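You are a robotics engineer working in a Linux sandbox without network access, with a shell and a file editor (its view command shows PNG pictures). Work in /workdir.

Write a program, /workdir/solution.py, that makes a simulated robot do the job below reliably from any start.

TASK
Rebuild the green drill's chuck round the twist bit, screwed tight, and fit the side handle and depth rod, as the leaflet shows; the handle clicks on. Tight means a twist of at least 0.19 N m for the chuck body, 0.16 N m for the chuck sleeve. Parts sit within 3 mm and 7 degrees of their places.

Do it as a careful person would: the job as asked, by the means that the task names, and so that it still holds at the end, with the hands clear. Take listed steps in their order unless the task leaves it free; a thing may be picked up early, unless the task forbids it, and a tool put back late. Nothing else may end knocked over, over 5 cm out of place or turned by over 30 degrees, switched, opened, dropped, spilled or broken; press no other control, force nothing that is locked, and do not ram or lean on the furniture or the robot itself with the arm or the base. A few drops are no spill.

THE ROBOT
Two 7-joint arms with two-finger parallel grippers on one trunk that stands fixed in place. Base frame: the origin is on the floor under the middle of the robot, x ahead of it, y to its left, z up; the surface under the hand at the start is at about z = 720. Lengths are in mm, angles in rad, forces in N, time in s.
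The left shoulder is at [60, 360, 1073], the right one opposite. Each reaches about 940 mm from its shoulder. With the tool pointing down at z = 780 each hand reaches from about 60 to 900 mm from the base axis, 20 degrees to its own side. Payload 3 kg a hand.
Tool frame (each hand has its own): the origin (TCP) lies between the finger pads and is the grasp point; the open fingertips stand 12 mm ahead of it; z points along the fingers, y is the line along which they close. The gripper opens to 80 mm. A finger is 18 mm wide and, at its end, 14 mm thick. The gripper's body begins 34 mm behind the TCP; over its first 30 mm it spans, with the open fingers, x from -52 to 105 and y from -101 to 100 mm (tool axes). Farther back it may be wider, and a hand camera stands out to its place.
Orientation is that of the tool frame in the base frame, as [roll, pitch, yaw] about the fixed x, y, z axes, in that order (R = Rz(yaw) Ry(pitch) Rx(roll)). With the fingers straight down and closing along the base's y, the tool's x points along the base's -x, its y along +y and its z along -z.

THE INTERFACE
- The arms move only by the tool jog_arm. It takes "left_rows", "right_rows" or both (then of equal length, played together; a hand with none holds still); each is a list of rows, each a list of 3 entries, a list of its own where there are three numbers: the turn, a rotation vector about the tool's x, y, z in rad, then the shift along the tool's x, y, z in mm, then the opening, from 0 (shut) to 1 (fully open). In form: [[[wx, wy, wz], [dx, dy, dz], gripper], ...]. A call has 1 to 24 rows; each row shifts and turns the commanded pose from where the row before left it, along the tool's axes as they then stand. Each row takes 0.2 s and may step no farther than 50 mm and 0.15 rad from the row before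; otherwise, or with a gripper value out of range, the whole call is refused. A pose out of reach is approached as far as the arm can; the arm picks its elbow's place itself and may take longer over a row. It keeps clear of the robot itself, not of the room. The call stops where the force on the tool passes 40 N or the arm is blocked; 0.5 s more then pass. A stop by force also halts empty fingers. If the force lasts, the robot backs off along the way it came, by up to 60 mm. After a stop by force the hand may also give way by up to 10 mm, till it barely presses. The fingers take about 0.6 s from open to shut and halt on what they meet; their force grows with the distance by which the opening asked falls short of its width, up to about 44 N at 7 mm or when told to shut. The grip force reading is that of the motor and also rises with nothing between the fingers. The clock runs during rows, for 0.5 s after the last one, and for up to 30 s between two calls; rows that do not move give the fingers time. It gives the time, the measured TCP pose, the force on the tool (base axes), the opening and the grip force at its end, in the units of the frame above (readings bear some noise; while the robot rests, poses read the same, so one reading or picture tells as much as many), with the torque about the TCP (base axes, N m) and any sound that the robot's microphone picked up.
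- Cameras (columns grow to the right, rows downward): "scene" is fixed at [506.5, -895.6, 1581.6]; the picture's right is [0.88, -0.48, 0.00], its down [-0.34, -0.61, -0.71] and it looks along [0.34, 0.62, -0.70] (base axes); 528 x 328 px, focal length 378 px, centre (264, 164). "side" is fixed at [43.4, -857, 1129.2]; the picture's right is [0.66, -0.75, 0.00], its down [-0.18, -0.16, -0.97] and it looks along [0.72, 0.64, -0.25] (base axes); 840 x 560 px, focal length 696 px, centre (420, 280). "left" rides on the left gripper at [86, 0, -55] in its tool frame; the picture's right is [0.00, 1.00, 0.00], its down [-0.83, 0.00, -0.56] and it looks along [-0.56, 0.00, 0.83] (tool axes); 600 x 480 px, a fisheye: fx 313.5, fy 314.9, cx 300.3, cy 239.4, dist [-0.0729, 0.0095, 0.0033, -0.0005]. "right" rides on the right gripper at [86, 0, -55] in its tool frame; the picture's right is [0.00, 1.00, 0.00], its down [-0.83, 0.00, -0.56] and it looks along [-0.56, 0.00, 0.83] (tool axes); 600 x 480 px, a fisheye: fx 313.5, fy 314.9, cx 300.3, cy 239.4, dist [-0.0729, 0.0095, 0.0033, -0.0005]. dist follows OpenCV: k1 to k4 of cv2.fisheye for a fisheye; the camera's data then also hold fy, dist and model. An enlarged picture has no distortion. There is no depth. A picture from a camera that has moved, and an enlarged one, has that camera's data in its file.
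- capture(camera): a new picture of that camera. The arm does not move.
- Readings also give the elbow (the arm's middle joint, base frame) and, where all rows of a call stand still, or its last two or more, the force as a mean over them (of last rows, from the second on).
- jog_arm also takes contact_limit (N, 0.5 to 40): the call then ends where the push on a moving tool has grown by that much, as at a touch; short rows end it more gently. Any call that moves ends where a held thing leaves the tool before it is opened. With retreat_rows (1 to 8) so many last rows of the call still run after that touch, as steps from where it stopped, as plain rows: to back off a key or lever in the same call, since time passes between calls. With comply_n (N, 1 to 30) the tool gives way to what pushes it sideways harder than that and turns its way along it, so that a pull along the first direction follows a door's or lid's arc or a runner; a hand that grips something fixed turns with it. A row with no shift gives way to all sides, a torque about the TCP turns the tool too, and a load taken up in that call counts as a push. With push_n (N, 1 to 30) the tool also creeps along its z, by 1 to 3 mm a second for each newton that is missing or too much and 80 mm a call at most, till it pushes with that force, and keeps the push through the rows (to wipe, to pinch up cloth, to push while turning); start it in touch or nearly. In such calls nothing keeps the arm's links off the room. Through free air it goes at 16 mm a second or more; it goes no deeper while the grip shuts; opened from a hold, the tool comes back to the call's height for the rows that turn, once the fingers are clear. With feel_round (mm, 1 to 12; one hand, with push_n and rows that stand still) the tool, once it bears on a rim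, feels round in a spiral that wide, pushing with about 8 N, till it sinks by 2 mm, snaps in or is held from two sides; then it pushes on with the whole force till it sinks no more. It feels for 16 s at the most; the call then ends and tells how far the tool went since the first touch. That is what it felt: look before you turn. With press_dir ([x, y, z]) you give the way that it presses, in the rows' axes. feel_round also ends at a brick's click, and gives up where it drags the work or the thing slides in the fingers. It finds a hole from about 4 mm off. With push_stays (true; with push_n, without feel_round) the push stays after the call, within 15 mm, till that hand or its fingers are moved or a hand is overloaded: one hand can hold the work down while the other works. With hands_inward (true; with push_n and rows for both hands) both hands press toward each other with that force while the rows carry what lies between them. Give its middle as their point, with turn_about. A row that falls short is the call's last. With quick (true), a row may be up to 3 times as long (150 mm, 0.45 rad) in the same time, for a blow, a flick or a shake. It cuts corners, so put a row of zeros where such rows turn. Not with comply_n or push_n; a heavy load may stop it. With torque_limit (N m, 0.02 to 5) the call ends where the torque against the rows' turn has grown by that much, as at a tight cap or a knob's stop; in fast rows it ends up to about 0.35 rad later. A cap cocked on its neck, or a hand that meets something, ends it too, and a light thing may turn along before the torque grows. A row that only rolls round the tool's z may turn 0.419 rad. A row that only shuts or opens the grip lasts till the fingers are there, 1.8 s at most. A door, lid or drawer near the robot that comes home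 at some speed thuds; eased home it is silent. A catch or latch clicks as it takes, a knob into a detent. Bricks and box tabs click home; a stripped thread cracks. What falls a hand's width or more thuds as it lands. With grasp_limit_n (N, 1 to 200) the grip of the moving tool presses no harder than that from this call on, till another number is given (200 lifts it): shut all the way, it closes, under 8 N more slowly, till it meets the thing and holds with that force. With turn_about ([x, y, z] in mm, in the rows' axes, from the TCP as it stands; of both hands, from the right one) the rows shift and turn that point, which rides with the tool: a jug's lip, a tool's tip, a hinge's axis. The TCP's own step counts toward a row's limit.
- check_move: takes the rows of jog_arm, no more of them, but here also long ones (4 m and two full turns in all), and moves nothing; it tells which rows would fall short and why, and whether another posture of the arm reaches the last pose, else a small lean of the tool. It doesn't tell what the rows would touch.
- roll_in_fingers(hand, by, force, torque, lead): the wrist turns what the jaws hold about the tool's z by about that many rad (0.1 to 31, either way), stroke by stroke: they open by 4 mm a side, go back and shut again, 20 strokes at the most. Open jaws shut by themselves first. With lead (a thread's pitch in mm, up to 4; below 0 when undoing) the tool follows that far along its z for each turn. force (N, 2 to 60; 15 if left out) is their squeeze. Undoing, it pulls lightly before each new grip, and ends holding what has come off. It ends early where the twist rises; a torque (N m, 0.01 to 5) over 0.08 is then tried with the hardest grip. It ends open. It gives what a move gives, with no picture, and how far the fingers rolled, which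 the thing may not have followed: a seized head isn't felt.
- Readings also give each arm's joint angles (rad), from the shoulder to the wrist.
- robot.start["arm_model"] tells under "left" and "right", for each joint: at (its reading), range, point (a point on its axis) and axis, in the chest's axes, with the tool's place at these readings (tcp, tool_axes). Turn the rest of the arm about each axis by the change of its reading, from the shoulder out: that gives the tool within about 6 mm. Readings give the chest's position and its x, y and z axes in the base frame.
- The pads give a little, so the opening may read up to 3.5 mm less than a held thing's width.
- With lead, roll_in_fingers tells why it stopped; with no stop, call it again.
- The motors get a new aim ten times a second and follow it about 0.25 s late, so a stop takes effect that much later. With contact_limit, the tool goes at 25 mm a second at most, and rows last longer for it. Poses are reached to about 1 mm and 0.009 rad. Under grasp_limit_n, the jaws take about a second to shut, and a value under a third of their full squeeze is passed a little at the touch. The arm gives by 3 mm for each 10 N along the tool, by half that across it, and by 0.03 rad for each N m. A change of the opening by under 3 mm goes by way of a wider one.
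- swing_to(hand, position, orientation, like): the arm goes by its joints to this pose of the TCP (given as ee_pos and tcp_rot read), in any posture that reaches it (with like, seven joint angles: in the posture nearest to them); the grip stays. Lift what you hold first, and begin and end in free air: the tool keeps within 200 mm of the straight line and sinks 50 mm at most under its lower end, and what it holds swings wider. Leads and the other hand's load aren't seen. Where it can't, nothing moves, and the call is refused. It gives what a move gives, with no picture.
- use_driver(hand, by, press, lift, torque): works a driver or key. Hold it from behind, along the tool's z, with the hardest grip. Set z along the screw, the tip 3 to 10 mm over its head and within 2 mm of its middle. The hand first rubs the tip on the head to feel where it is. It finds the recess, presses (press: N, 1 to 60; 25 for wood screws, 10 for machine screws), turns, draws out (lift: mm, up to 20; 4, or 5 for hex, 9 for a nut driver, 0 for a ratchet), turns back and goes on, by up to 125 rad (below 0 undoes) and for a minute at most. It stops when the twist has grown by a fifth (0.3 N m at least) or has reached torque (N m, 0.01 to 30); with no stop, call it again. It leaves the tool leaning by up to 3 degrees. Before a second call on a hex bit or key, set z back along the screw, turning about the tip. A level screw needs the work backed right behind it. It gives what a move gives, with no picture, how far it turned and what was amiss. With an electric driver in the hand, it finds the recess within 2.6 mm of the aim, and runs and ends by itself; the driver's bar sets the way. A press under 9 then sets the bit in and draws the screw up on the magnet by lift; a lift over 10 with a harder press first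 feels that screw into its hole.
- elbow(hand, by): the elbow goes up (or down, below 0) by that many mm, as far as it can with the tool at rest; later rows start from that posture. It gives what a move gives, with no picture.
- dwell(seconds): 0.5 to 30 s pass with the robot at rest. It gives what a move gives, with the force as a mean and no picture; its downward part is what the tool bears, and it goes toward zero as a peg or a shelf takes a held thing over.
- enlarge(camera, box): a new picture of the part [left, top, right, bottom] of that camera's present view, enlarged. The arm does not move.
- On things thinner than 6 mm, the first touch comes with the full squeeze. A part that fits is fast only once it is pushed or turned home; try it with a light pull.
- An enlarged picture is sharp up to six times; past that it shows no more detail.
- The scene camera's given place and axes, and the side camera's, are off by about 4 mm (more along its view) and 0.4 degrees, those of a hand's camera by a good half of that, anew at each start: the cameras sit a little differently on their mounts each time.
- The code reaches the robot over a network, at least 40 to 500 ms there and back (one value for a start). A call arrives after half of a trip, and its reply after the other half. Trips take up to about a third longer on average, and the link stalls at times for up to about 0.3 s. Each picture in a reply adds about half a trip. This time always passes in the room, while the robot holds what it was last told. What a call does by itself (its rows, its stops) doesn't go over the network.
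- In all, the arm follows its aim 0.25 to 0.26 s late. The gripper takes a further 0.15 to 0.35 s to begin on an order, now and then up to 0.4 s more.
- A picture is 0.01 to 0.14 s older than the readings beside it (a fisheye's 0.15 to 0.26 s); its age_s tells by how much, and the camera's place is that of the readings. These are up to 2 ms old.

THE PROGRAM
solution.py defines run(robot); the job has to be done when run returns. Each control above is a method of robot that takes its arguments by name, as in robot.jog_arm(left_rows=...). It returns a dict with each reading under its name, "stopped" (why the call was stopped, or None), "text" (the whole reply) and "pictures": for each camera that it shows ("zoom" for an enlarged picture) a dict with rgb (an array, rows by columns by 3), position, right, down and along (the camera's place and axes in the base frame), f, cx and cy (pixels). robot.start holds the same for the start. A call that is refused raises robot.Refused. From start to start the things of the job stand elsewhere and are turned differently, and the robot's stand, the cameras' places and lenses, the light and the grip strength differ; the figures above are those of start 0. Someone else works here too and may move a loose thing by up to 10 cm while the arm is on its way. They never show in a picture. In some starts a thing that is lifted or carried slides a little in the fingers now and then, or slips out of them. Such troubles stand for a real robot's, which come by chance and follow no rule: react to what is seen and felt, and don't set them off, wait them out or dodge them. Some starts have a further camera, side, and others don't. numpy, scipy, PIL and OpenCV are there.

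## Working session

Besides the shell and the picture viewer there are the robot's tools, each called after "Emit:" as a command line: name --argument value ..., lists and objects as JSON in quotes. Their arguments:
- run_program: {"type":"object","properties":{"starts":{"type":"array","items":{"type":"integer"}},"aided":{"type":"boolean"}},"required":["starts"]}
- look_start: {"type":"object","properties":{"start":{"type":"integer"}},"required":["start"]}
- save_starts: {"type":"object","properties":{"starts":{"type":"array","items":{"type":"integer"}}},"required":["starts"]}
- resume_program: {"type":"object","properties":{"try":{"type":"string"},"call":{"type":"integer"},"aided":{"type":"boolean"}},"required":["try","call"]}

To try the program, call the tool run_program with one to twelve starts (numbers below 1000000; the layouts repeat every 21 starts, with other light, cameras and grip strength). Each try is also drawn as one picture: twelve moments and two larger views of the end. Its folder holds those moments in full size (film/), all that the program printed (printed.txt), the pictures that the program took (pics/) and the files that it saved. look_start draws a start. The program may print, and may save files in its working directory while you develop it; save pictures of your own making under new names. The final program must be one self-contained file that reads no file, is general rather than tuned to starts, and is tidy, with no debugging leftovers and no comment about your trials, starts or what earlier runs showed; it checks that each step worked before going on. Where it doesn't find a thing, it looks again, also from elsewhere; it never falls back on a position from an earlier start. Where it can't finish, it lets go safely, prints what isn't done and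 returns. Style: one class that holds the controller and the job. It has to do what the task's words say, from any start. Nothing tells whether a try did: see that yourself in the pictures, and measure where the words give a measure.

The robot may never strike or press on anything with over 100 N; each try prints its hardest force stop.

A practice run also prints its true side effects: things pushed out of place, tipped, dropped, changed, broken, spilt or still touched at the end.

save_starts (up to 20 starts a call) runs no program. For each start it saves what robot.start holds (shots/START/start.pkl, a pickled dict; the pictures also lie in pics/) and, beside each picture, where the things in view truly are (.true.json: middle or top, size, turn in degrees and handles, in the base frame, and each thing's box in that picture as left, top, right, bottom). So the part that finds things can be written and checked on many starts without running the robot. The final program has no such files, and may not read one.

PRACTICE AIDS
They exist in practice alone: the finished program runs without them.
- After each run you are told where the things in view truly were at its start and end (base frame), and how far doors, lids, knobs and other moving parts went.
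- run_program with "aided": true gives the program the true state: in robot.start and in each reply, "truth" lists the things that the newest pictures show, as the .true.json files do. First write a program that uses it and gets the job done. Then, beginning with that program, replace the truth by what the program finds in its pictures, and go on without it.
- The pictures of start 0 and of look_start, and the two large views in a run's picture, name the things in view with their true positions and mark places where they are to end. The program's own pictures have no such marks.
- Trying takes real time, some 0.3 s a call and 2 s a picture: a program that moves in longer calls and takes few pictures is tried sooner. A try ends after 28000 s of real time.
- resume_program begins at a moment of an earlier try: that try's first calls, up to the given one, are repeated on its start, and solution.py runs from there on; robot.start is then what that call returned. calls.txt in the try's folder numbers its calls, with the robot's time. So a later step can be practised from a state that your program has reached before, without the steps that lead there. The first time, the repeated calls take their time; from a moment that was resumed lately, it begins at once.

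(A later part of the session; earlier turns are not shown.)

```bash
cd /workdir && ls && wc -l a.py b.py dev.py && cat a.py
```

```text
__pycache__
a.py
b.py
ba1.py
base.py
build.sh
core.py
dev.py
ef.py
exp.py
f1.py
f2.py
f3.py
g1.py
g2.py
g3.py
g4.py
ik.py
job.py
lib.py
main.py
mont.py
old
p1.py
p2.py
pics
pl.sh
runs
s1.py
s2.py
s3.py
shots
solution.py
start0
steps.py
t1.py
t2.py
t3.py
tmp
tr.py
  547 a.py
  572 b.py
  102 dev.py
 1221 total
"""Rebuilds the drill's chuck round the twist bit and fits the side handle and the depth rod.

Lengths are in mm and angles in rad. A pose is a 4 x 4 matrix; a hold is the pose of a part in the
tool's frame. Things are found as patches in the hand cameras' pictures and measured by fitting
their edges. A part that no hand can take straight to its place is set down and gripped anew.
"""
from itertools import product
from types import SimpleNamespace as Record

import cv2
import numpy as np
from scipy.sparse.csgraph import shortest_path
from scipy.spatial import ConvexHull, cKDTree
from scipy.spatial.transform import Rotation as Rot

DEG = np.pi / 180
UP = np.array([0.0, 0.0, 1.0])
DOWN = np.diag([-1.0, 1.0, -1.0])
SIDE = {'right': 1, 'left': -1}
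TABLE = 720.0
PAD = 3.8                   # the pads' middle along the tool's z
LEAST_ROOM = 3.0            # what the hand keeps from things that it is not to touch


# ---------------------------------------------------------------- poses

def pose(p=(0, 0, 0), turn=(0, 0, 0)):
    T = np.eye(4)
    T[:3, :3] = turn if np.ndim(turn) == 2 else Rot.from_rotvec(turn).as_matrix()
    T[:3, 3] = p
    return T


def upright(p=(0, 0, 0), yaw=0.0):
    return pose(p, yaw * UP)


def inv(T):
    return np.linalg.inv(T)


def apply(T, X):
    return np.asarray(X, float) @ T[:3, :3].T + T[:3, 3]


def shifted(T, by):
    return pose(by) @ T


def raised(T, by):
    return shifted(T, by * UP)


def turned(T, centre, turn):
    return pose(centre, turn) @ shifted(T, -np.asarray(centre))


def yaw_of(T):
    return np.arctan2(T[1, 0], T[0, 0])


def wrap(a, period=2 * np.pi):
    return (a + period / 2) % period - period / 2


def gap(A, B):
    """The distance and the angle between two poses."""
    return np.linalg.norm(A[:3, 3] - B[:3, 3]), Rot.from_matrix(A[:3, :3].T @ B[:3, :3]).magnitude()


def swing(a, b):
    """The shortest turn from the direction a to the direction b, as a rotation vector."""
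    axis = np.cross(a, b)
    size = np.linalg.norm(axis)
    return (axis / size if size > 1e-9 else np.array([0.0, 1.0, 0.0])) * np.arctan2(size, np.dot(a, b))


def tool_at(p, yaw=0.0, lean=0.0, back=PAD):
    """A tool pose with p between the pads. The camera sits opposite to yaw; the fingers lean toward yaw."""
    R = Rot.from_euler('ZY', [yaw, -lean]).as_matrix() @ DOWN
    return pose(np.asarray(p, float) - back * R[:, 2], R)


def wrist_yaw(hand, T):
    """The yaw of one or more tool poses, within that wrist's range."""
    middle = SIDE[hand] * 62 * DEG
    return middle + wrap(np.arctan2(-T[..., 1, 0] - T[..., 0, 1], T[..., 1, 1] - T[..., 0, 0]) - middle)


def split(hand, T):
    """A tool pose as position, lean (a rotation vector) and yaw."""
    return np.r_[T[:3, 3], swing(-UP, T[:3, 2]), wrist_yaw(hand, T)]


def line(hand, A, B, step, turn, eased=False):
    """The poses after A on the straight way to B; if eased, they close up toward both ends."""
    a = split(hand, A)
    d = split(hand, B) - a
    n = max(np.linalg.norm(d[:3]) / step, (np.linalg.norm(d[3:6]) + abs(d[6])) / turn, 0.1)
    n = int(np.ceil(1.5 * n + 1 if eased else n))
    s = np.arange(1, n + 1) / n
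    s = s * s * (3 - 2 * s) if eased else s
    return [pose(v[:3], v[3:6]) @ upright(yaw=v[6]) @ pose(turn=DOWN) for v in a + np.outer(s, d)]


# ---------------------------------------------------------------- shapes
# A shape has convex solids, whose outline is seen, and marks: edges on its faces. An edge is
# sampled as rows of point, direction and the normal of its face.

def lathe(*profile, at=(0, 0)):
    a = np.arange(48) * np.pi / 24
    return np.vstack([np.c_[at[0] + r * np.cos(a), at[1] + r * np.sin(a), np.full(48, z)] for r, z in profile])


def mirrored(*corners):
    return np.array([(x, s * y, z) for x, y, z in corners for s in (-1, 1)], float)


def block(lo, hi):
    return np.array(list(product(*zip(lo, hi))), float)


def circle(r, z, n, at=(0, 0), flank=False):
    a = (np.arange(n) + 0.5) * 2 * np.pi / n
    out = np.c_[np.cos(a), np.sin(a), np.zeros(n)]
    return np.c_[r * out + (*at, z), np.cross(UP, out), out if flank else np.tile(UP, (n, 1))]


def segment(a, b, n, normal=UP):
    a, b = np.array(a, float), np.array(b, float)
    along = np.linspace(0.15, 0.85, n)[:, None]
    return np.c_[a + along * (b - a), np.tile(np.r_[(b - a) / np.linalg.norm(b - a), normal], (n, 1))]


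def polygon(corners, n, normal=UP):
    return np.vstack([segment(a, b, n, normal) for a, b in zip(corners, np.roll(corners, -1, 0))])


def rectangle(lo, hi, z, n, flank=False):
    E = polygon([(lo[0], lo[1], z), (hi[0], lo[1], z), (hi[0], hi[1], z), (lo[0], hi[1], z)], n)
    return np.c_[E[:, :6], np.cross(E[:, 3:6], UP)] if flank else E


def shape(solids=(), marks=(), step=1.5, floor=-np.inf):
    """step: the spacing of the outline's samples; floor: the height under which it is hidden."""
    marks = np.vstack(marks) if len(marks) else np.zeros((0, 9))
    return Record(solids=list(solids), marks=marks, step=step, floor=floor, points=np.vstack([*solids, marks[:, :3]]))


def sunk(form, depth):
    """A shape that stands that deep in a hole."""
    return shape(form.solids, step=form.step, floor=depth + 1)


def finger_edges(width, side):
    ends = np.array([[(7.91, 9.6, 10.22), (8.49, 9.41, -4.6)], [(9.04, 8.1, -4.82), (-8.88, 8.1, -4.87)],
                     [(8.51, 0, -4.6), (8.49, 9.41, -4.6)], [(-8.46, -0.11, -4.88), (-8.88, 8.1, -4.87)],
                     [(5.85, -0.21, 12.33), (8.34, 14.18, 10.8)], [(8.34, 14.18, 10.8), (8.21, 14.45, -5.25)]])
    return np.vstack([segment(a, b, 14, (1, 0, 0)) for a, b in (ends + (0, width / 2, 0)) * (1, side, 1)])


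def finger_solids(width):
    w = width / 2
    tip = block((-9.3, w - 0.5, -5.5), (9.3, w + 15, 12.8))
    shank = np.vstack([block((-9.5, w + 7.5, -5), (9.5, w + 17, -5)), block((-12, w + 15, -36), (12, w + 32, -22))])
    return [s * (1, side, 1) for s in (tip, shank) for side in (-1, 1)]


def hand_boxes(width):
    """Boxes round the fingers, the gripper's body, its camera and the wrist, in the tool's frame."""
    w = width / 2
    finger = np.array([[(-8.5, w, -5), (8.5, w + 14.5, 12.3)], [(-9.5, w + 8, -13), (9.5, w + 21, -5)],
                       [(-10, w + 10, -34), (10, w + 27, -13)]])
    rest = [[(-25, -103, -112), (25, 103, -34)], [(-15, 40, -130), (15, 103, -112)], [(-52, -22, -90), (-25, 22, -46)],
            [(72, -16, -90), (111, 16, -50)], [(25, -10, -108), (74, 10, -70)], [(0, -70, -152), (55, -20, -108)],
            [(25, -92, -152), (80, -45, -108)], [(-47, -24, -280), (47, 24, -108)], [(-24, -47, -280), (24, 47, -108)],
            [(-37, -37, -280), (37, 37, -108)]]
    return np.vstack([finger, np.sort(finger * (1, -1, 1), 1), rest])


# The drill's frame lies on top of its collar, with x along the pistol grip.
NOSE_HEIGHT = 220.0
NOSE = shape(marks=[circle(4.9, 16.9, 24), circle(8.9, 3.85, 30, flank=True), circle(8.9, 0, 24, flank=True),
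                    circle(19.55, 0, 60, flank=True), circle(21.4, -1.8, 60, flank=True),
                    circle(21.4, -21.9, 60, flank=True), circle(26.9, -21.9, 50, flank=True)])
PLATE = block((-71, -58, -220), (188, 73, -204))
DRILL = shape(marks=[np.delete(rectangle(PLATE[0], PLATE[-1], -204, 24), np.s_[48:72], 0), NOSE.marks[::3],
                     *[circle(5, -203, 10, at) for at in ((175, -45), (-56, -45), (175, 59))]])
DRILL_BULK = [lathe((9, 0), (5, 17)), lathe((27, -22), (21.4, 0)),
              lathe((28, -22), (38, -60), (42, -85), (42, -204)), block((30, -24, -204), (160, 24, -135)),
              block((-44, 33, -204), (44, 57, -58)), block((65, 20, -204), (180, 72, -160))]

# The rack's frame lies in the middle of its top, with x along the rows of holes.
RACK_HEIGHT = 34.5
RACK_BULK = block((-85, -45, -RACK_HEIGHT), (85, 45, 0))
RACK = shape([lathe((7.5, 0.5), (7.5, 12.5), at=(60, 25)), lathe((3, 12), (3, 95), at=(60, 25)),
              *[lathe((4, 0), (3, 22), at=(x, -25)) for x in (-50, 0, 50)]],
             [rectangle(RACK_BULK[0], RACK_BULK[-1], 0, 20), rectangle(RACK_BULK[0], RACK_BULK[-1], -RACK_HEIGHT, 20, True),
              circle(4.5, 1, 10, (75, 0)), circle(4.5, 1, 10, (-75, 0))], step=6)
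JAW_HOLES = [(-50, -25, -9.5), (0, -25, -9.5), (50, -25, -9.5)]
BIT_HOLE, ROD_HOLE = (0, 25, -28.5), (60, 25, -29.5)
BURR = lathe((3, 0), (3, 32), at=(-60, 25))

# The leaflet's frame lies in the middle of its lower edge, with y toward its back.
PAGE = np.array([(-210, 0, 0), (210, 0, 0), (210, 134, 265), (-210, 134, 265)], float)
LEAFLET = shape(marks=[polygon(PAGE, 30, (0, -0.89, 0.45))])
LEAFLET_BULK = np.vstack([PAGE, PAGE[:2] + (0, 193, 0)])

# Each part's frame lies in the middle of its foot (the handle's: under its ring, x toward the lug).
RING_TOP, LUG = 18.3, 39.8
HANDLE = shape(
    [lathe((28.85, 0), (28.85, RING_TOP)), block((27, -7.4, 0), (47.5, 7.4, RING_TOP)),
     block((-46, -9, 0), (-27, 9, RING_TOP)),
     lathe((10, 42), (14.9, 48), (14.9, 134), (12, 138))[:, ::-1] * (-1, 1, 1) + (0, 0, 15)],
    [circle(21.65, RING_TOP, 60), circle(3.3, RING_TOP, 16, (LUG, 0))], step=3)

BODY_TOP, SLOT, SLOT_DEPTH = 33.0, 9.15, 15.0
SLOTS = [rectangle((4.86, -3.3), (13.44, 3.3), BODY_TOP, 7) @ np.kron(np.eye(3), upright(yaw=k * 120 * DEG)[:3, :3])
         for k in range(3)]
FACE = shape(marks=[circle(3.3, BODY_TOP, 20), circle(14.3, BODY_TOP, 36), *SLOTS])
BODY = shape([lathe((19.4, 1), (19.4, 8)), lathe((15.2, 8), (15.2, 32), (14.3, BODY_TOP))], [FACE.marks[:56]], step=2)

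SLEEVE = shape([lathe((20.5, 0), (21.3, 1.5), (21.3, 21), (14.06, 36))],
               [circle(10.67, 36, 40), circle(14.06, 36, 40)], step=2)

JAW = shape([block((-4, -3, 0), (4, 3, 15.8)),
             mirrored((4, 3, 15.8), (-3.2, 3, 15.8), (-5.8, 0.7, 15.8), (-0.6, 3, 30.7), (-3.2, 3, 30.7),
                      (-5.8, 0.7, 30.7), (-1, 2.4, 32), (-4.8, 0.7, 32))], step=0.6)

BIT = shape([lathe((2.6, 0), (3, 0.5), (3, 91), (0.3, 93))], step=1.2)
ROD = shape([lathe((2.6, 0), (3, 0.5), (3, 124.5), (2.6, 125)), lathe((7.5, 30), (7.5, 42))], step=1.2)


def edges(form, eye, hiders=()):
    """The edges of a shape that are seen from eye: rows of point and direction."""
    look = form.points.mean(0) - eye
    look /= np.linalg.norm(look)
    right = np.cross(look, (0.31, 0.52, 0.79))
    right /= np.linalg.norm(right)
    plane = np.c_[right, np.cross(look, right)]

    def flat(X):
        return (X - eye) @ plane / np.maximum((X - eye) @ look, 1)[:, None]

    def outside(E, hull):
        return (flat(E[:, :3]) @ hull.equations[:, :2].T + hull.equations[:, 2]).max(1) > 1e-3

    hulls = [ConvexHull(flat(s)) for s in form.solids]
    found = [form.marks[((eye - form.marks[:, :3]) * form.marks[:, 6:]).sum(1) > 0, :6]]
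    for solid, hull in zip(form.solids, hulls):
        corner = solid[hull.vertices]
        side = np.roll(corner, -1, 0) - corner
        length = np.linalg.norm(side, axis=1)
        s = np.arange(form.step / 2, length.sum(), form.step)
        i = np.searchsorted(np.cumsum(length), s)
        along = side[i] / length[i, None]
        E = np.c_[corner[i] + along * (s - np.cumsum(length)[i] + length[i])[:, None], along]
        for other in hulls:
            if other is not hull:
                E = E[outside(E, other)]
        found.append(E[E[:, 2] > form.floor])
    E = np.vstack(found)
    for solid in hiders:
        E = E[outside(E, ConvexHull(flat(solid)))]
    return E


# ---------------------------------------------------------------- fitting shapes to pictures

def view_of(picture, camera, hiders=()):
    """A picture with its lens, its camera's pose and the solids that may hide a part of it."""
    return Record(log=cv2.GaussianBlur(np.log(picture['rgb'].astype(np.float32) + 12), (0, 0), 1), camera=camera,
                  f=np.array([picture['f'], picture.get('fy') or picture['f']]), dist=picture.get('dist'),
                  centre=np.array([picture['cx'], picture['cy']]), hiders=list(hiders))


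def project(view, X):
    c = apply(inv(view.camera), X)
    flat = c[..., :2] / np.maximum(c[..., 2:], 1)
    if view.dist is not None:
        r = np.linalg.norm(flat, axis=-1, keepdims=True) + 1e-9
        flat = flat * np.arctan(r) * np.polyval([*view.dist[::-1], 1], np.arctan(r) ** 2) / r
    return view.f * flat + view.centre


def seen_edges(view, form, T):
    hiders = [apply(inv(T), s) for s in view.hiders]
    return edges(form, apply(inv(T), view.camera[:3, 3]), hiders)


def in_picture(view, E, T):
    """Where edges lie in a picture, their normals, and which of them are inside it."""
    uv = project(view, apply(T, E[:, :3]))
    along = project(view, apply(T, E[:, :3] + 0.05 * E[:, 3:])) - uv
    along /= np.linalg.norm(along, axis=1, keepdims=True) + 1e-12
    inside = ((uv > 4) & (uv < np.array(view.log.shape[1::-1]) - 4)).all(1)
    return uv, along[:, ::-1] * (1, -1), inside


def scale_at(view, form, T):
    return view.f[0] / np.linalg.norm(apply(T, form.points.mean(0)) - view.camera[:3, 3])


def nearest_edges(view, uv, normal, reach):
    """The offset along each normal to the best edge within reach pixels, and that edge's strength."""
    s = np.arange(-int(reach) - 2, int(reach) + 3.0)
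    across = np.linspace(-3, 3, 5)[:, None] * (normal[:, None, None, ::-1] * (1, -1))
    at = (uv[:, None, None] + s[:, None, None] * normal[:, None, None] + across - 0.5).astype(np.float32)
    at = at.reshape(len(uv), -1, 2)
    colour = cv2.remap(view.log, at[..., 0], at[..., 1], cv2.INTER_LINEAR, borderMode=cv2.BORDER_REPLICATE)
    colour = colour.reshape(len(uv), len(s), 5, 3).mean(2)
    slope = np.linalg.norm(colour[:, 2:] - colour[:, :-2], axis=2)
    before, here, after = slope[:, :-2], slope[:, 1:-1], slope[:, 2:]
    merit = ((here >= before) & (here >= after)) * np.minimum(here, 0.25) * np.exp(-1.4 * (s[2:-2] / reach) ** 2)
    best = np.arange(len(uv)), merit.argmax(1)
    a, b, c = before[best], here[best], after[best]
    offset = s[2:-2][best[1]] + np.clip(0.5 * (a - c) / (a - 2 * b + c - 1e-9), -0.5, 0.5)
    return offset, (merit[best] > 0) * np.clip((b - 0.02) / 0.06, 0, 1)


def fit(views, form, T, spread, about=None, reaches=(1.2, 0.8, 0.5, 0.3, 0.2)):
    """Refines the pose T of a shape. spread: how far it may be off (shift, turn) in the frame about.

    Returns the pose and the share of the shape's edges that the pictures bear out."""
    about = upright(apply(T, form.points.mean(0))) if about is None else about
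    spread = np.asarray(spread, float)

    def placed(x):
        return about @ pose(*(x * spread).reshape(2, 3)) @ inv(about) @ T

    x, share = np.zeros(6), 0.0
    for reach in reaches:
        found = []
        for view in views:
            E = seen_edges(view, form, placed(x))
            uv, normal, inside = in_picture(view, E, placed(x))
            if inside.sum() >= 8:
                E, uv, normal = E[inside], uv[inside], normal[inside]
                pixels = max(3.0, reach * scale_at(view, form, T))
                slope = [((project(view, apply(placed(x + 1e-3 * e), E[:, :3])) - uv) * normal).sum(1) for e in np.eye(6)]
                found.append((1e3 * np.transpose(slope), *nearest_edges(view, uv, normal, pixels), np.full(len(E), pixels)))
        if not found:
            return T, 0.0
        J, miss, weight, size = map(np.concatenate, zip(*found))
        step = np.zeros(6)
        for _ in range(12):
            w = 0.3 * weight / (1 + (4 * (miss - J @ step) / size) ** 2) ** 1.5
            step = np.linalg.solve(J.T @ (J * w[:, None]) + np.eye(6), J.T @ (w * miss) - x)
        x = x + step
        share = np.mean(np.minimum(2 * weight, 1) * (abs(miss - J @ step) < 0.6 * size))
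    return placed(x), share


def search(views, form, starts, grain, *spans):
    """The pose whose edges match best, of all start poses shifted by up to each span either way."""
    shifts = np.zeros((1, 3))
    for span in np.array(spans, float):
        n = int(np.ceil(np.linalg.norm(span) / grain))
        shifts = (shifts[:, None] + np.linspace(-1, 1, 2 * n + 1)[:, None] * span).reshape(-1, 3)
    merit = np.zeros((len(starts), len(shifts)))
    for view in views:
        blur = max(1.0, 0.6 * grain * scale_at(view, form, starts[0]))
        soft = cv2.GaussianBlur(view.log, (0, 0), blur)
        slope = np.stack([cv2.Sobel(soft, -1, 1, 0), cv2.Sobel(soft, -1, 0, 1)], -1) * blur
        for i, T in enumerate(starts):
            E = seen_edges(view, form, T)
            E = E[in_picture(view, E, T)[2]]
            if len(E) < 8:
                continue
            E = E[::1 + len(E) // 150]
            normal = in_picture(view, E, T)[1].astype(np.float32)
            uv = project(view, apply(T, E[:, :3]) + shifts[:, None]).astype(int)
            inside = ((uv >= 0) & (uv < soft.shape[1::-1])).all(2)
            uv *= inside[..., None]
            across = np.einsum('snck,nk->snc', slope[uv[..., 1], uv[..., 0]], normal)
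            merit[i] += (np.tanh(np.linalg.norm(across, axis=2)) * inside).mean(1)
    i, k = np.unravel_index(merit.argmax(), merit.shape)
    return shifted(starts[i], shifts[k])


def search_level(views, form, T, grain, span, yaws=(0,)):
    """Searches round the pose T in its level plane."""
    starts = [turned(T, apply(T, form.points.mean(0)), a * DEG * UP) for a in yaws]
    return search(views, form, starts, grain, (span, 0, 0), (0, span, 0))


# ---------------------------------------------------------------- finding things on the table

CELL = 2.0
CHART = np.stack(np.meshgrid(np.arange(500, 1000, CELL), np.arange(-680, 540, CELL), [0.0], indexing='ij'), -1)[:, :, 0]


def chart(view, z, bulk=()):
    """A wide view redrawn on the level z, as the colour's departure from the wood's; nan where hidden."""
    free = np.zeros(view.log.shape[:2], np.uint8)
    cv2.circle(free, tuple(int(c) for c in view.centre), int(0.98 * view.f[0]), 1, -1)
    free[int(0.85 * len(free)):] = 0
    for solid in (*view.hiders, *bulk):
        cv2.fillConvexPoly(free, cv2.convexHull(project(view, solid).astype(np.int32)), 0)
    uv = (project(view, CHART + z * UP) - 0.5).astype(np.float32)
    colour = cv2.remap(view.log, uv, None, cv2.INTER_LINEAR)
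    colour[cv2.remap(free, uv, None, cv2.INTER_NEAREST) == 0] = np.nan
    return colour - np.nanmedian(colour[20:170], (0, 1))


def strongest(views, z, tint, size):
    """The place on the level z that is most strongly tinted over about size mm."""
    level = sum(np.clip(np.nan_to_num(chart(view, z) @ tint), 0, 0.5) for view in views)
    level = cv2.GaussianBlur(level, (0, 0), size / CELL)
    return CHART[np.unravel_index(level.argmax(), level.shape)] + z * UP


def patches(view, form, starts, bulk):
    """Poses in which a part would cover a dark or grey patch of a wide view, the likeliest first."""
    found, charts = [], {}
    for T in starts:
        middle = apply(T, (form.points.min(0) + form.points.max(0)) / 2)
        z = round(middle[2])
        if z not in charts:
            colour = chart(view, z, bulk)
            dark = np.nan_to_num(-colour.mean(2))
            dark -= (cv2.medianBlur(np.clip(128 + 100 * dark, 0, 255).astype(np.uint8), 61) - 128.0) / 100
            odd = np.maximum((colour[..., 2] - colour[..., 0] - 0.05) / 0.1, (dark - 0.15) / 0.35)
            charts[z] = np.nan_to_num(np.clip(odd, 0, 1), nan=0.2).astype(np.float32)
        half = int(np.linalg.norm(np.ptp(form.points, axis=0)) / 2 / CELL) + 10
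        stamp = np.zeros((2 * half + 1,) * 2, np.uint8)
        for solid in form.solids:
            corners = np.round((apply(T, solid) - middle)[:, 1::-1] / CELL + half).astype(np.int32)
            cv2.fillConvexPoly(stamp, cv2.convexHull(corners), 1)
        away = cv2.distanceTransform(1 - stamp, cv2.DIST_L2, 3) * CELL
        border = (away > 3 + 0.15 * (z - TABLE)) & (away < 12 + 0.3 * (z - TABLE))
        score = cv2.filter2D(charts[z], -1, stamp / stamp.sum() - border / border.sum())
        for i, k in np.argwhere((score > 0.25) & (score == cv2.dilate(score, np.ones((15, 15))))):
            found.append((score[i, k], CHART[i, k], shifted(T, (CHART[i, k] - middle) * (1, 1, 0))))
    return sorted(found, key=lambda entry: -entry[0])


# ---------------------------------------------------------------- reach and room

def postures(model, chest, hand, poses):
    """For each tool pose: how far the joints stay from their ends (-1: out of reach), and their places."""
    poses = np.array(poses)
    lo, hi = np.array(model['range']).T + [[0.06], [-0.06]]
    lo[3], lo[2], hi[2] = 0.47, -0.7, 0.7
    out = poses[:, :2, 3] - model['point'][0][:2]
    q = np.tile([0, 0.7, 0, 1.5, 0, 0.5, 0], (len(poses), 1))
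    q[:, 0] = SIDE[hand] * np.arctan2(out[:, 1], out[:, 0])
    q[:, 6] = q[:, 0] - SIDE[hand] * wrist_yaw(hand, poses)
    for _ in range(30):
        q = np.clip(q, lo, hi)
        R, p, axes, points = np.tile(np.eye(3), (len(q), 1, 1)), np.tile(chest, (len(q), 1)), [], []
        for i, (axis, point) in enumerate(zip(np.array(model['axis']), np.array(model['point']))):
            axes.append(R @ axis)
            points.append(R @ point + p)
            R = R @ Rot.from_rotvec(np.outer(q[:, i] - model['at'][i], axis)).as_matrix()
            p = points[-1] - R @ point
        tcp, axes, points = R @ model['tcp'] + p, np.stack(axes, 1), np.stack(points, 1)
        turn = poses[:, :3, :3] @ np.array(model['tool_axes']) @ R.transpose(0, 2, 1)
        miss = np.c_[(poses[:, :3, 3] - tcp) / 300, Rot.from_matrix(turn).as_rotvec()][..., None]
        reached = np.linalg.norm(miss[..., 0], axis=1) < 0.004
        if reached.all():
            break
        J = np.concatenate([np.cross(axes, tcp[:, None] - points) / 300, axes], 2)
        pull = (J @ miss)[..., 0]
        J = J * ~((q <= lo) & (pull < 0) | (q >= hi) & (pull > 0))[..., None]
        step = (J @ np.linalg.solve(J.transpose(0, 2, 1) @ J + 1e-3 * np.eye(6), miss))[..., 0]
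        q = q + step / np.maximum(1, abs(step).max(1, keepdims=True) / 0.3)
    spare = np.maximum(np.minimum(q - lo, hi - q)[:, [3, 5, 6]].min(1), 0)
    return np.where(reached, spare, -1.0), points


def skin(solids, step):
    """Points on the surface of convex solids, about step apart."""
    found = []
    for solid in solids:
        for a, b, c in solid[ConvexHull(solid).simplices]:
            n = int(np.linalg.norm([b - a, c - a], axis=1).max() / step) + 2
            s, t = np.array(np.triu_indices(n + 1)) / n
            found.append(a + np.outer(s, b - a) + np.outer(1 - t, c - a))
    X = np.vstack(found)
    return X[np.unique(np.round(X / step), axis=0, return_index=True)[1]]


def room(T, boxes, points):
    """The least distance, up to 25 mm, from boxes that ride at T to the points. The table counts for less."""
    middle, half = boxes.mean(1), (boxes[:, 1] - boxes[:, 0]) / 2
    least = min(25.0, LEAST_ROOM + ((apply(T, middle)[:, 2] - half @ abs(T[2, :3])).min() - TABLE) / 2.5)
    X = apply(inv(T), points)
    X = X[((X > boxes.min((0, 1)) - 25) & (X < boxes.max((0, 1)) + 25)).all(1)]
    if len(X):
        least = min(least, np.sqrt((np.maximum(abs(X[:, None] - middle) - half, 0) ** 2).sum(2).min()))
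    return least


def cheapest_route(nodes, length, cost):
    """The cheapest chain from the first node to the second. A leg is costed only once it looks worth it."""
    weight = np.array([[length(a, b) for b in nodes] for a in nodes])
    costed = set()
    while True:
        total, before = shortest_path(weight, indices=1, return_predecessors=True)
        if np.isinf(total[0]):
            return None
        chain = [0]
        while chain[-1] != 1:
            chain.append(before[chain[-1]])
        legs = set(zip(chain, chain[1:])) - costed
        if not legs:
            return [nodes[i] for i in chain[1:]]
        for i, k in legs:
            weight[i, k] = weight[k, i] = weight[i, k] + cost(nodes[i], nodes[k])
            costed |= {(i, k), (k, i)}


# ---------------------------------------------------------------- the parts

def grips(point, width, leans=(0,), yaws=(0, 180), back=PAD, final=False):
    """Ways to grip a part, in its own frame. With a final one it can be put in its place."""
    return [Record(pose=tool_at(point, yaw * DEG, lean * DEG, back), width=width, final=final)
            for yaw in yaws for lean in leans]


def resting(form, up):
    """The pose of a part that lies on the table with its direction up upward."""
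    T = pose(turn=swing(np.array(up) / np.linalg.norm(up), UP))
    return raised(T, TABLE - apply(T, form.points)[:, 2].min())


def new_part(name, form, ways, ups, round_part=True):
    return Record(name=name, form=form, grips=ways, rests=[resting(form, up) for up in ups], round=round_part,
                  spins=[upright(yaw=a * DEG) for a in (range(0, 360, 10) if round_part else [0])],
                  skin=skin(form.solids, 4), boxes=np.array([(s.min(0), s.max(0)) for s in form.solids]),
                  pose=None, depth=0.0, last_seen=None)


def new_parts():
    """The handle, the chuck body, the three jaws, the bit, the sleeve and the rod."""
    leans = (-40, -20, 0, 20, 40)
    handle = grips((0, 0, 12.5), 57.5, yaws=(180, 160, 200), final=True) + grips((-62, 0, 16), 30, leans)
    body = grips((0, 0, 23.5), 30.5, yaws=[0], final=True) + grips((0, 0, 23.5), 30.5, (-45, -25, 25), [0])
    jaw = grips((3, 0, 21.5), 6, final=True) + grips((4.5, 0, 22.5), 6, (-15, -8, 8, 15), final=True)
    jaw += grips((-0.9, 0, 21), 9.8, (-12, 0, 12), (90, 270))
    bit = grips((0, 0, 72), 6, (35, 42, 50), [0], final=True)
    sleeve = grips((0, 0, 15), 42.5, [-52], [0], 6, True) + grips((0, 0, 14), 42.5, (-30, 0, 30), [0])
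    rod = grips((0, 0, 114), 6, (38, 45, 52), [0], final=True)
    return [new_part('side handle', HANDLE, handle, [UP], False), new_part('chuck body', BODY, body, [UP]),
            *[new_part('chuck jaw', JAW, jaw, [UP], False) for _ in range(3)], new_part('twist bit', BIT, bit, []),
            new_part('chuck sleeve', SLEEVE, sleeve, [UP]), new_part('depth rod', ROD, rod, [])]
```

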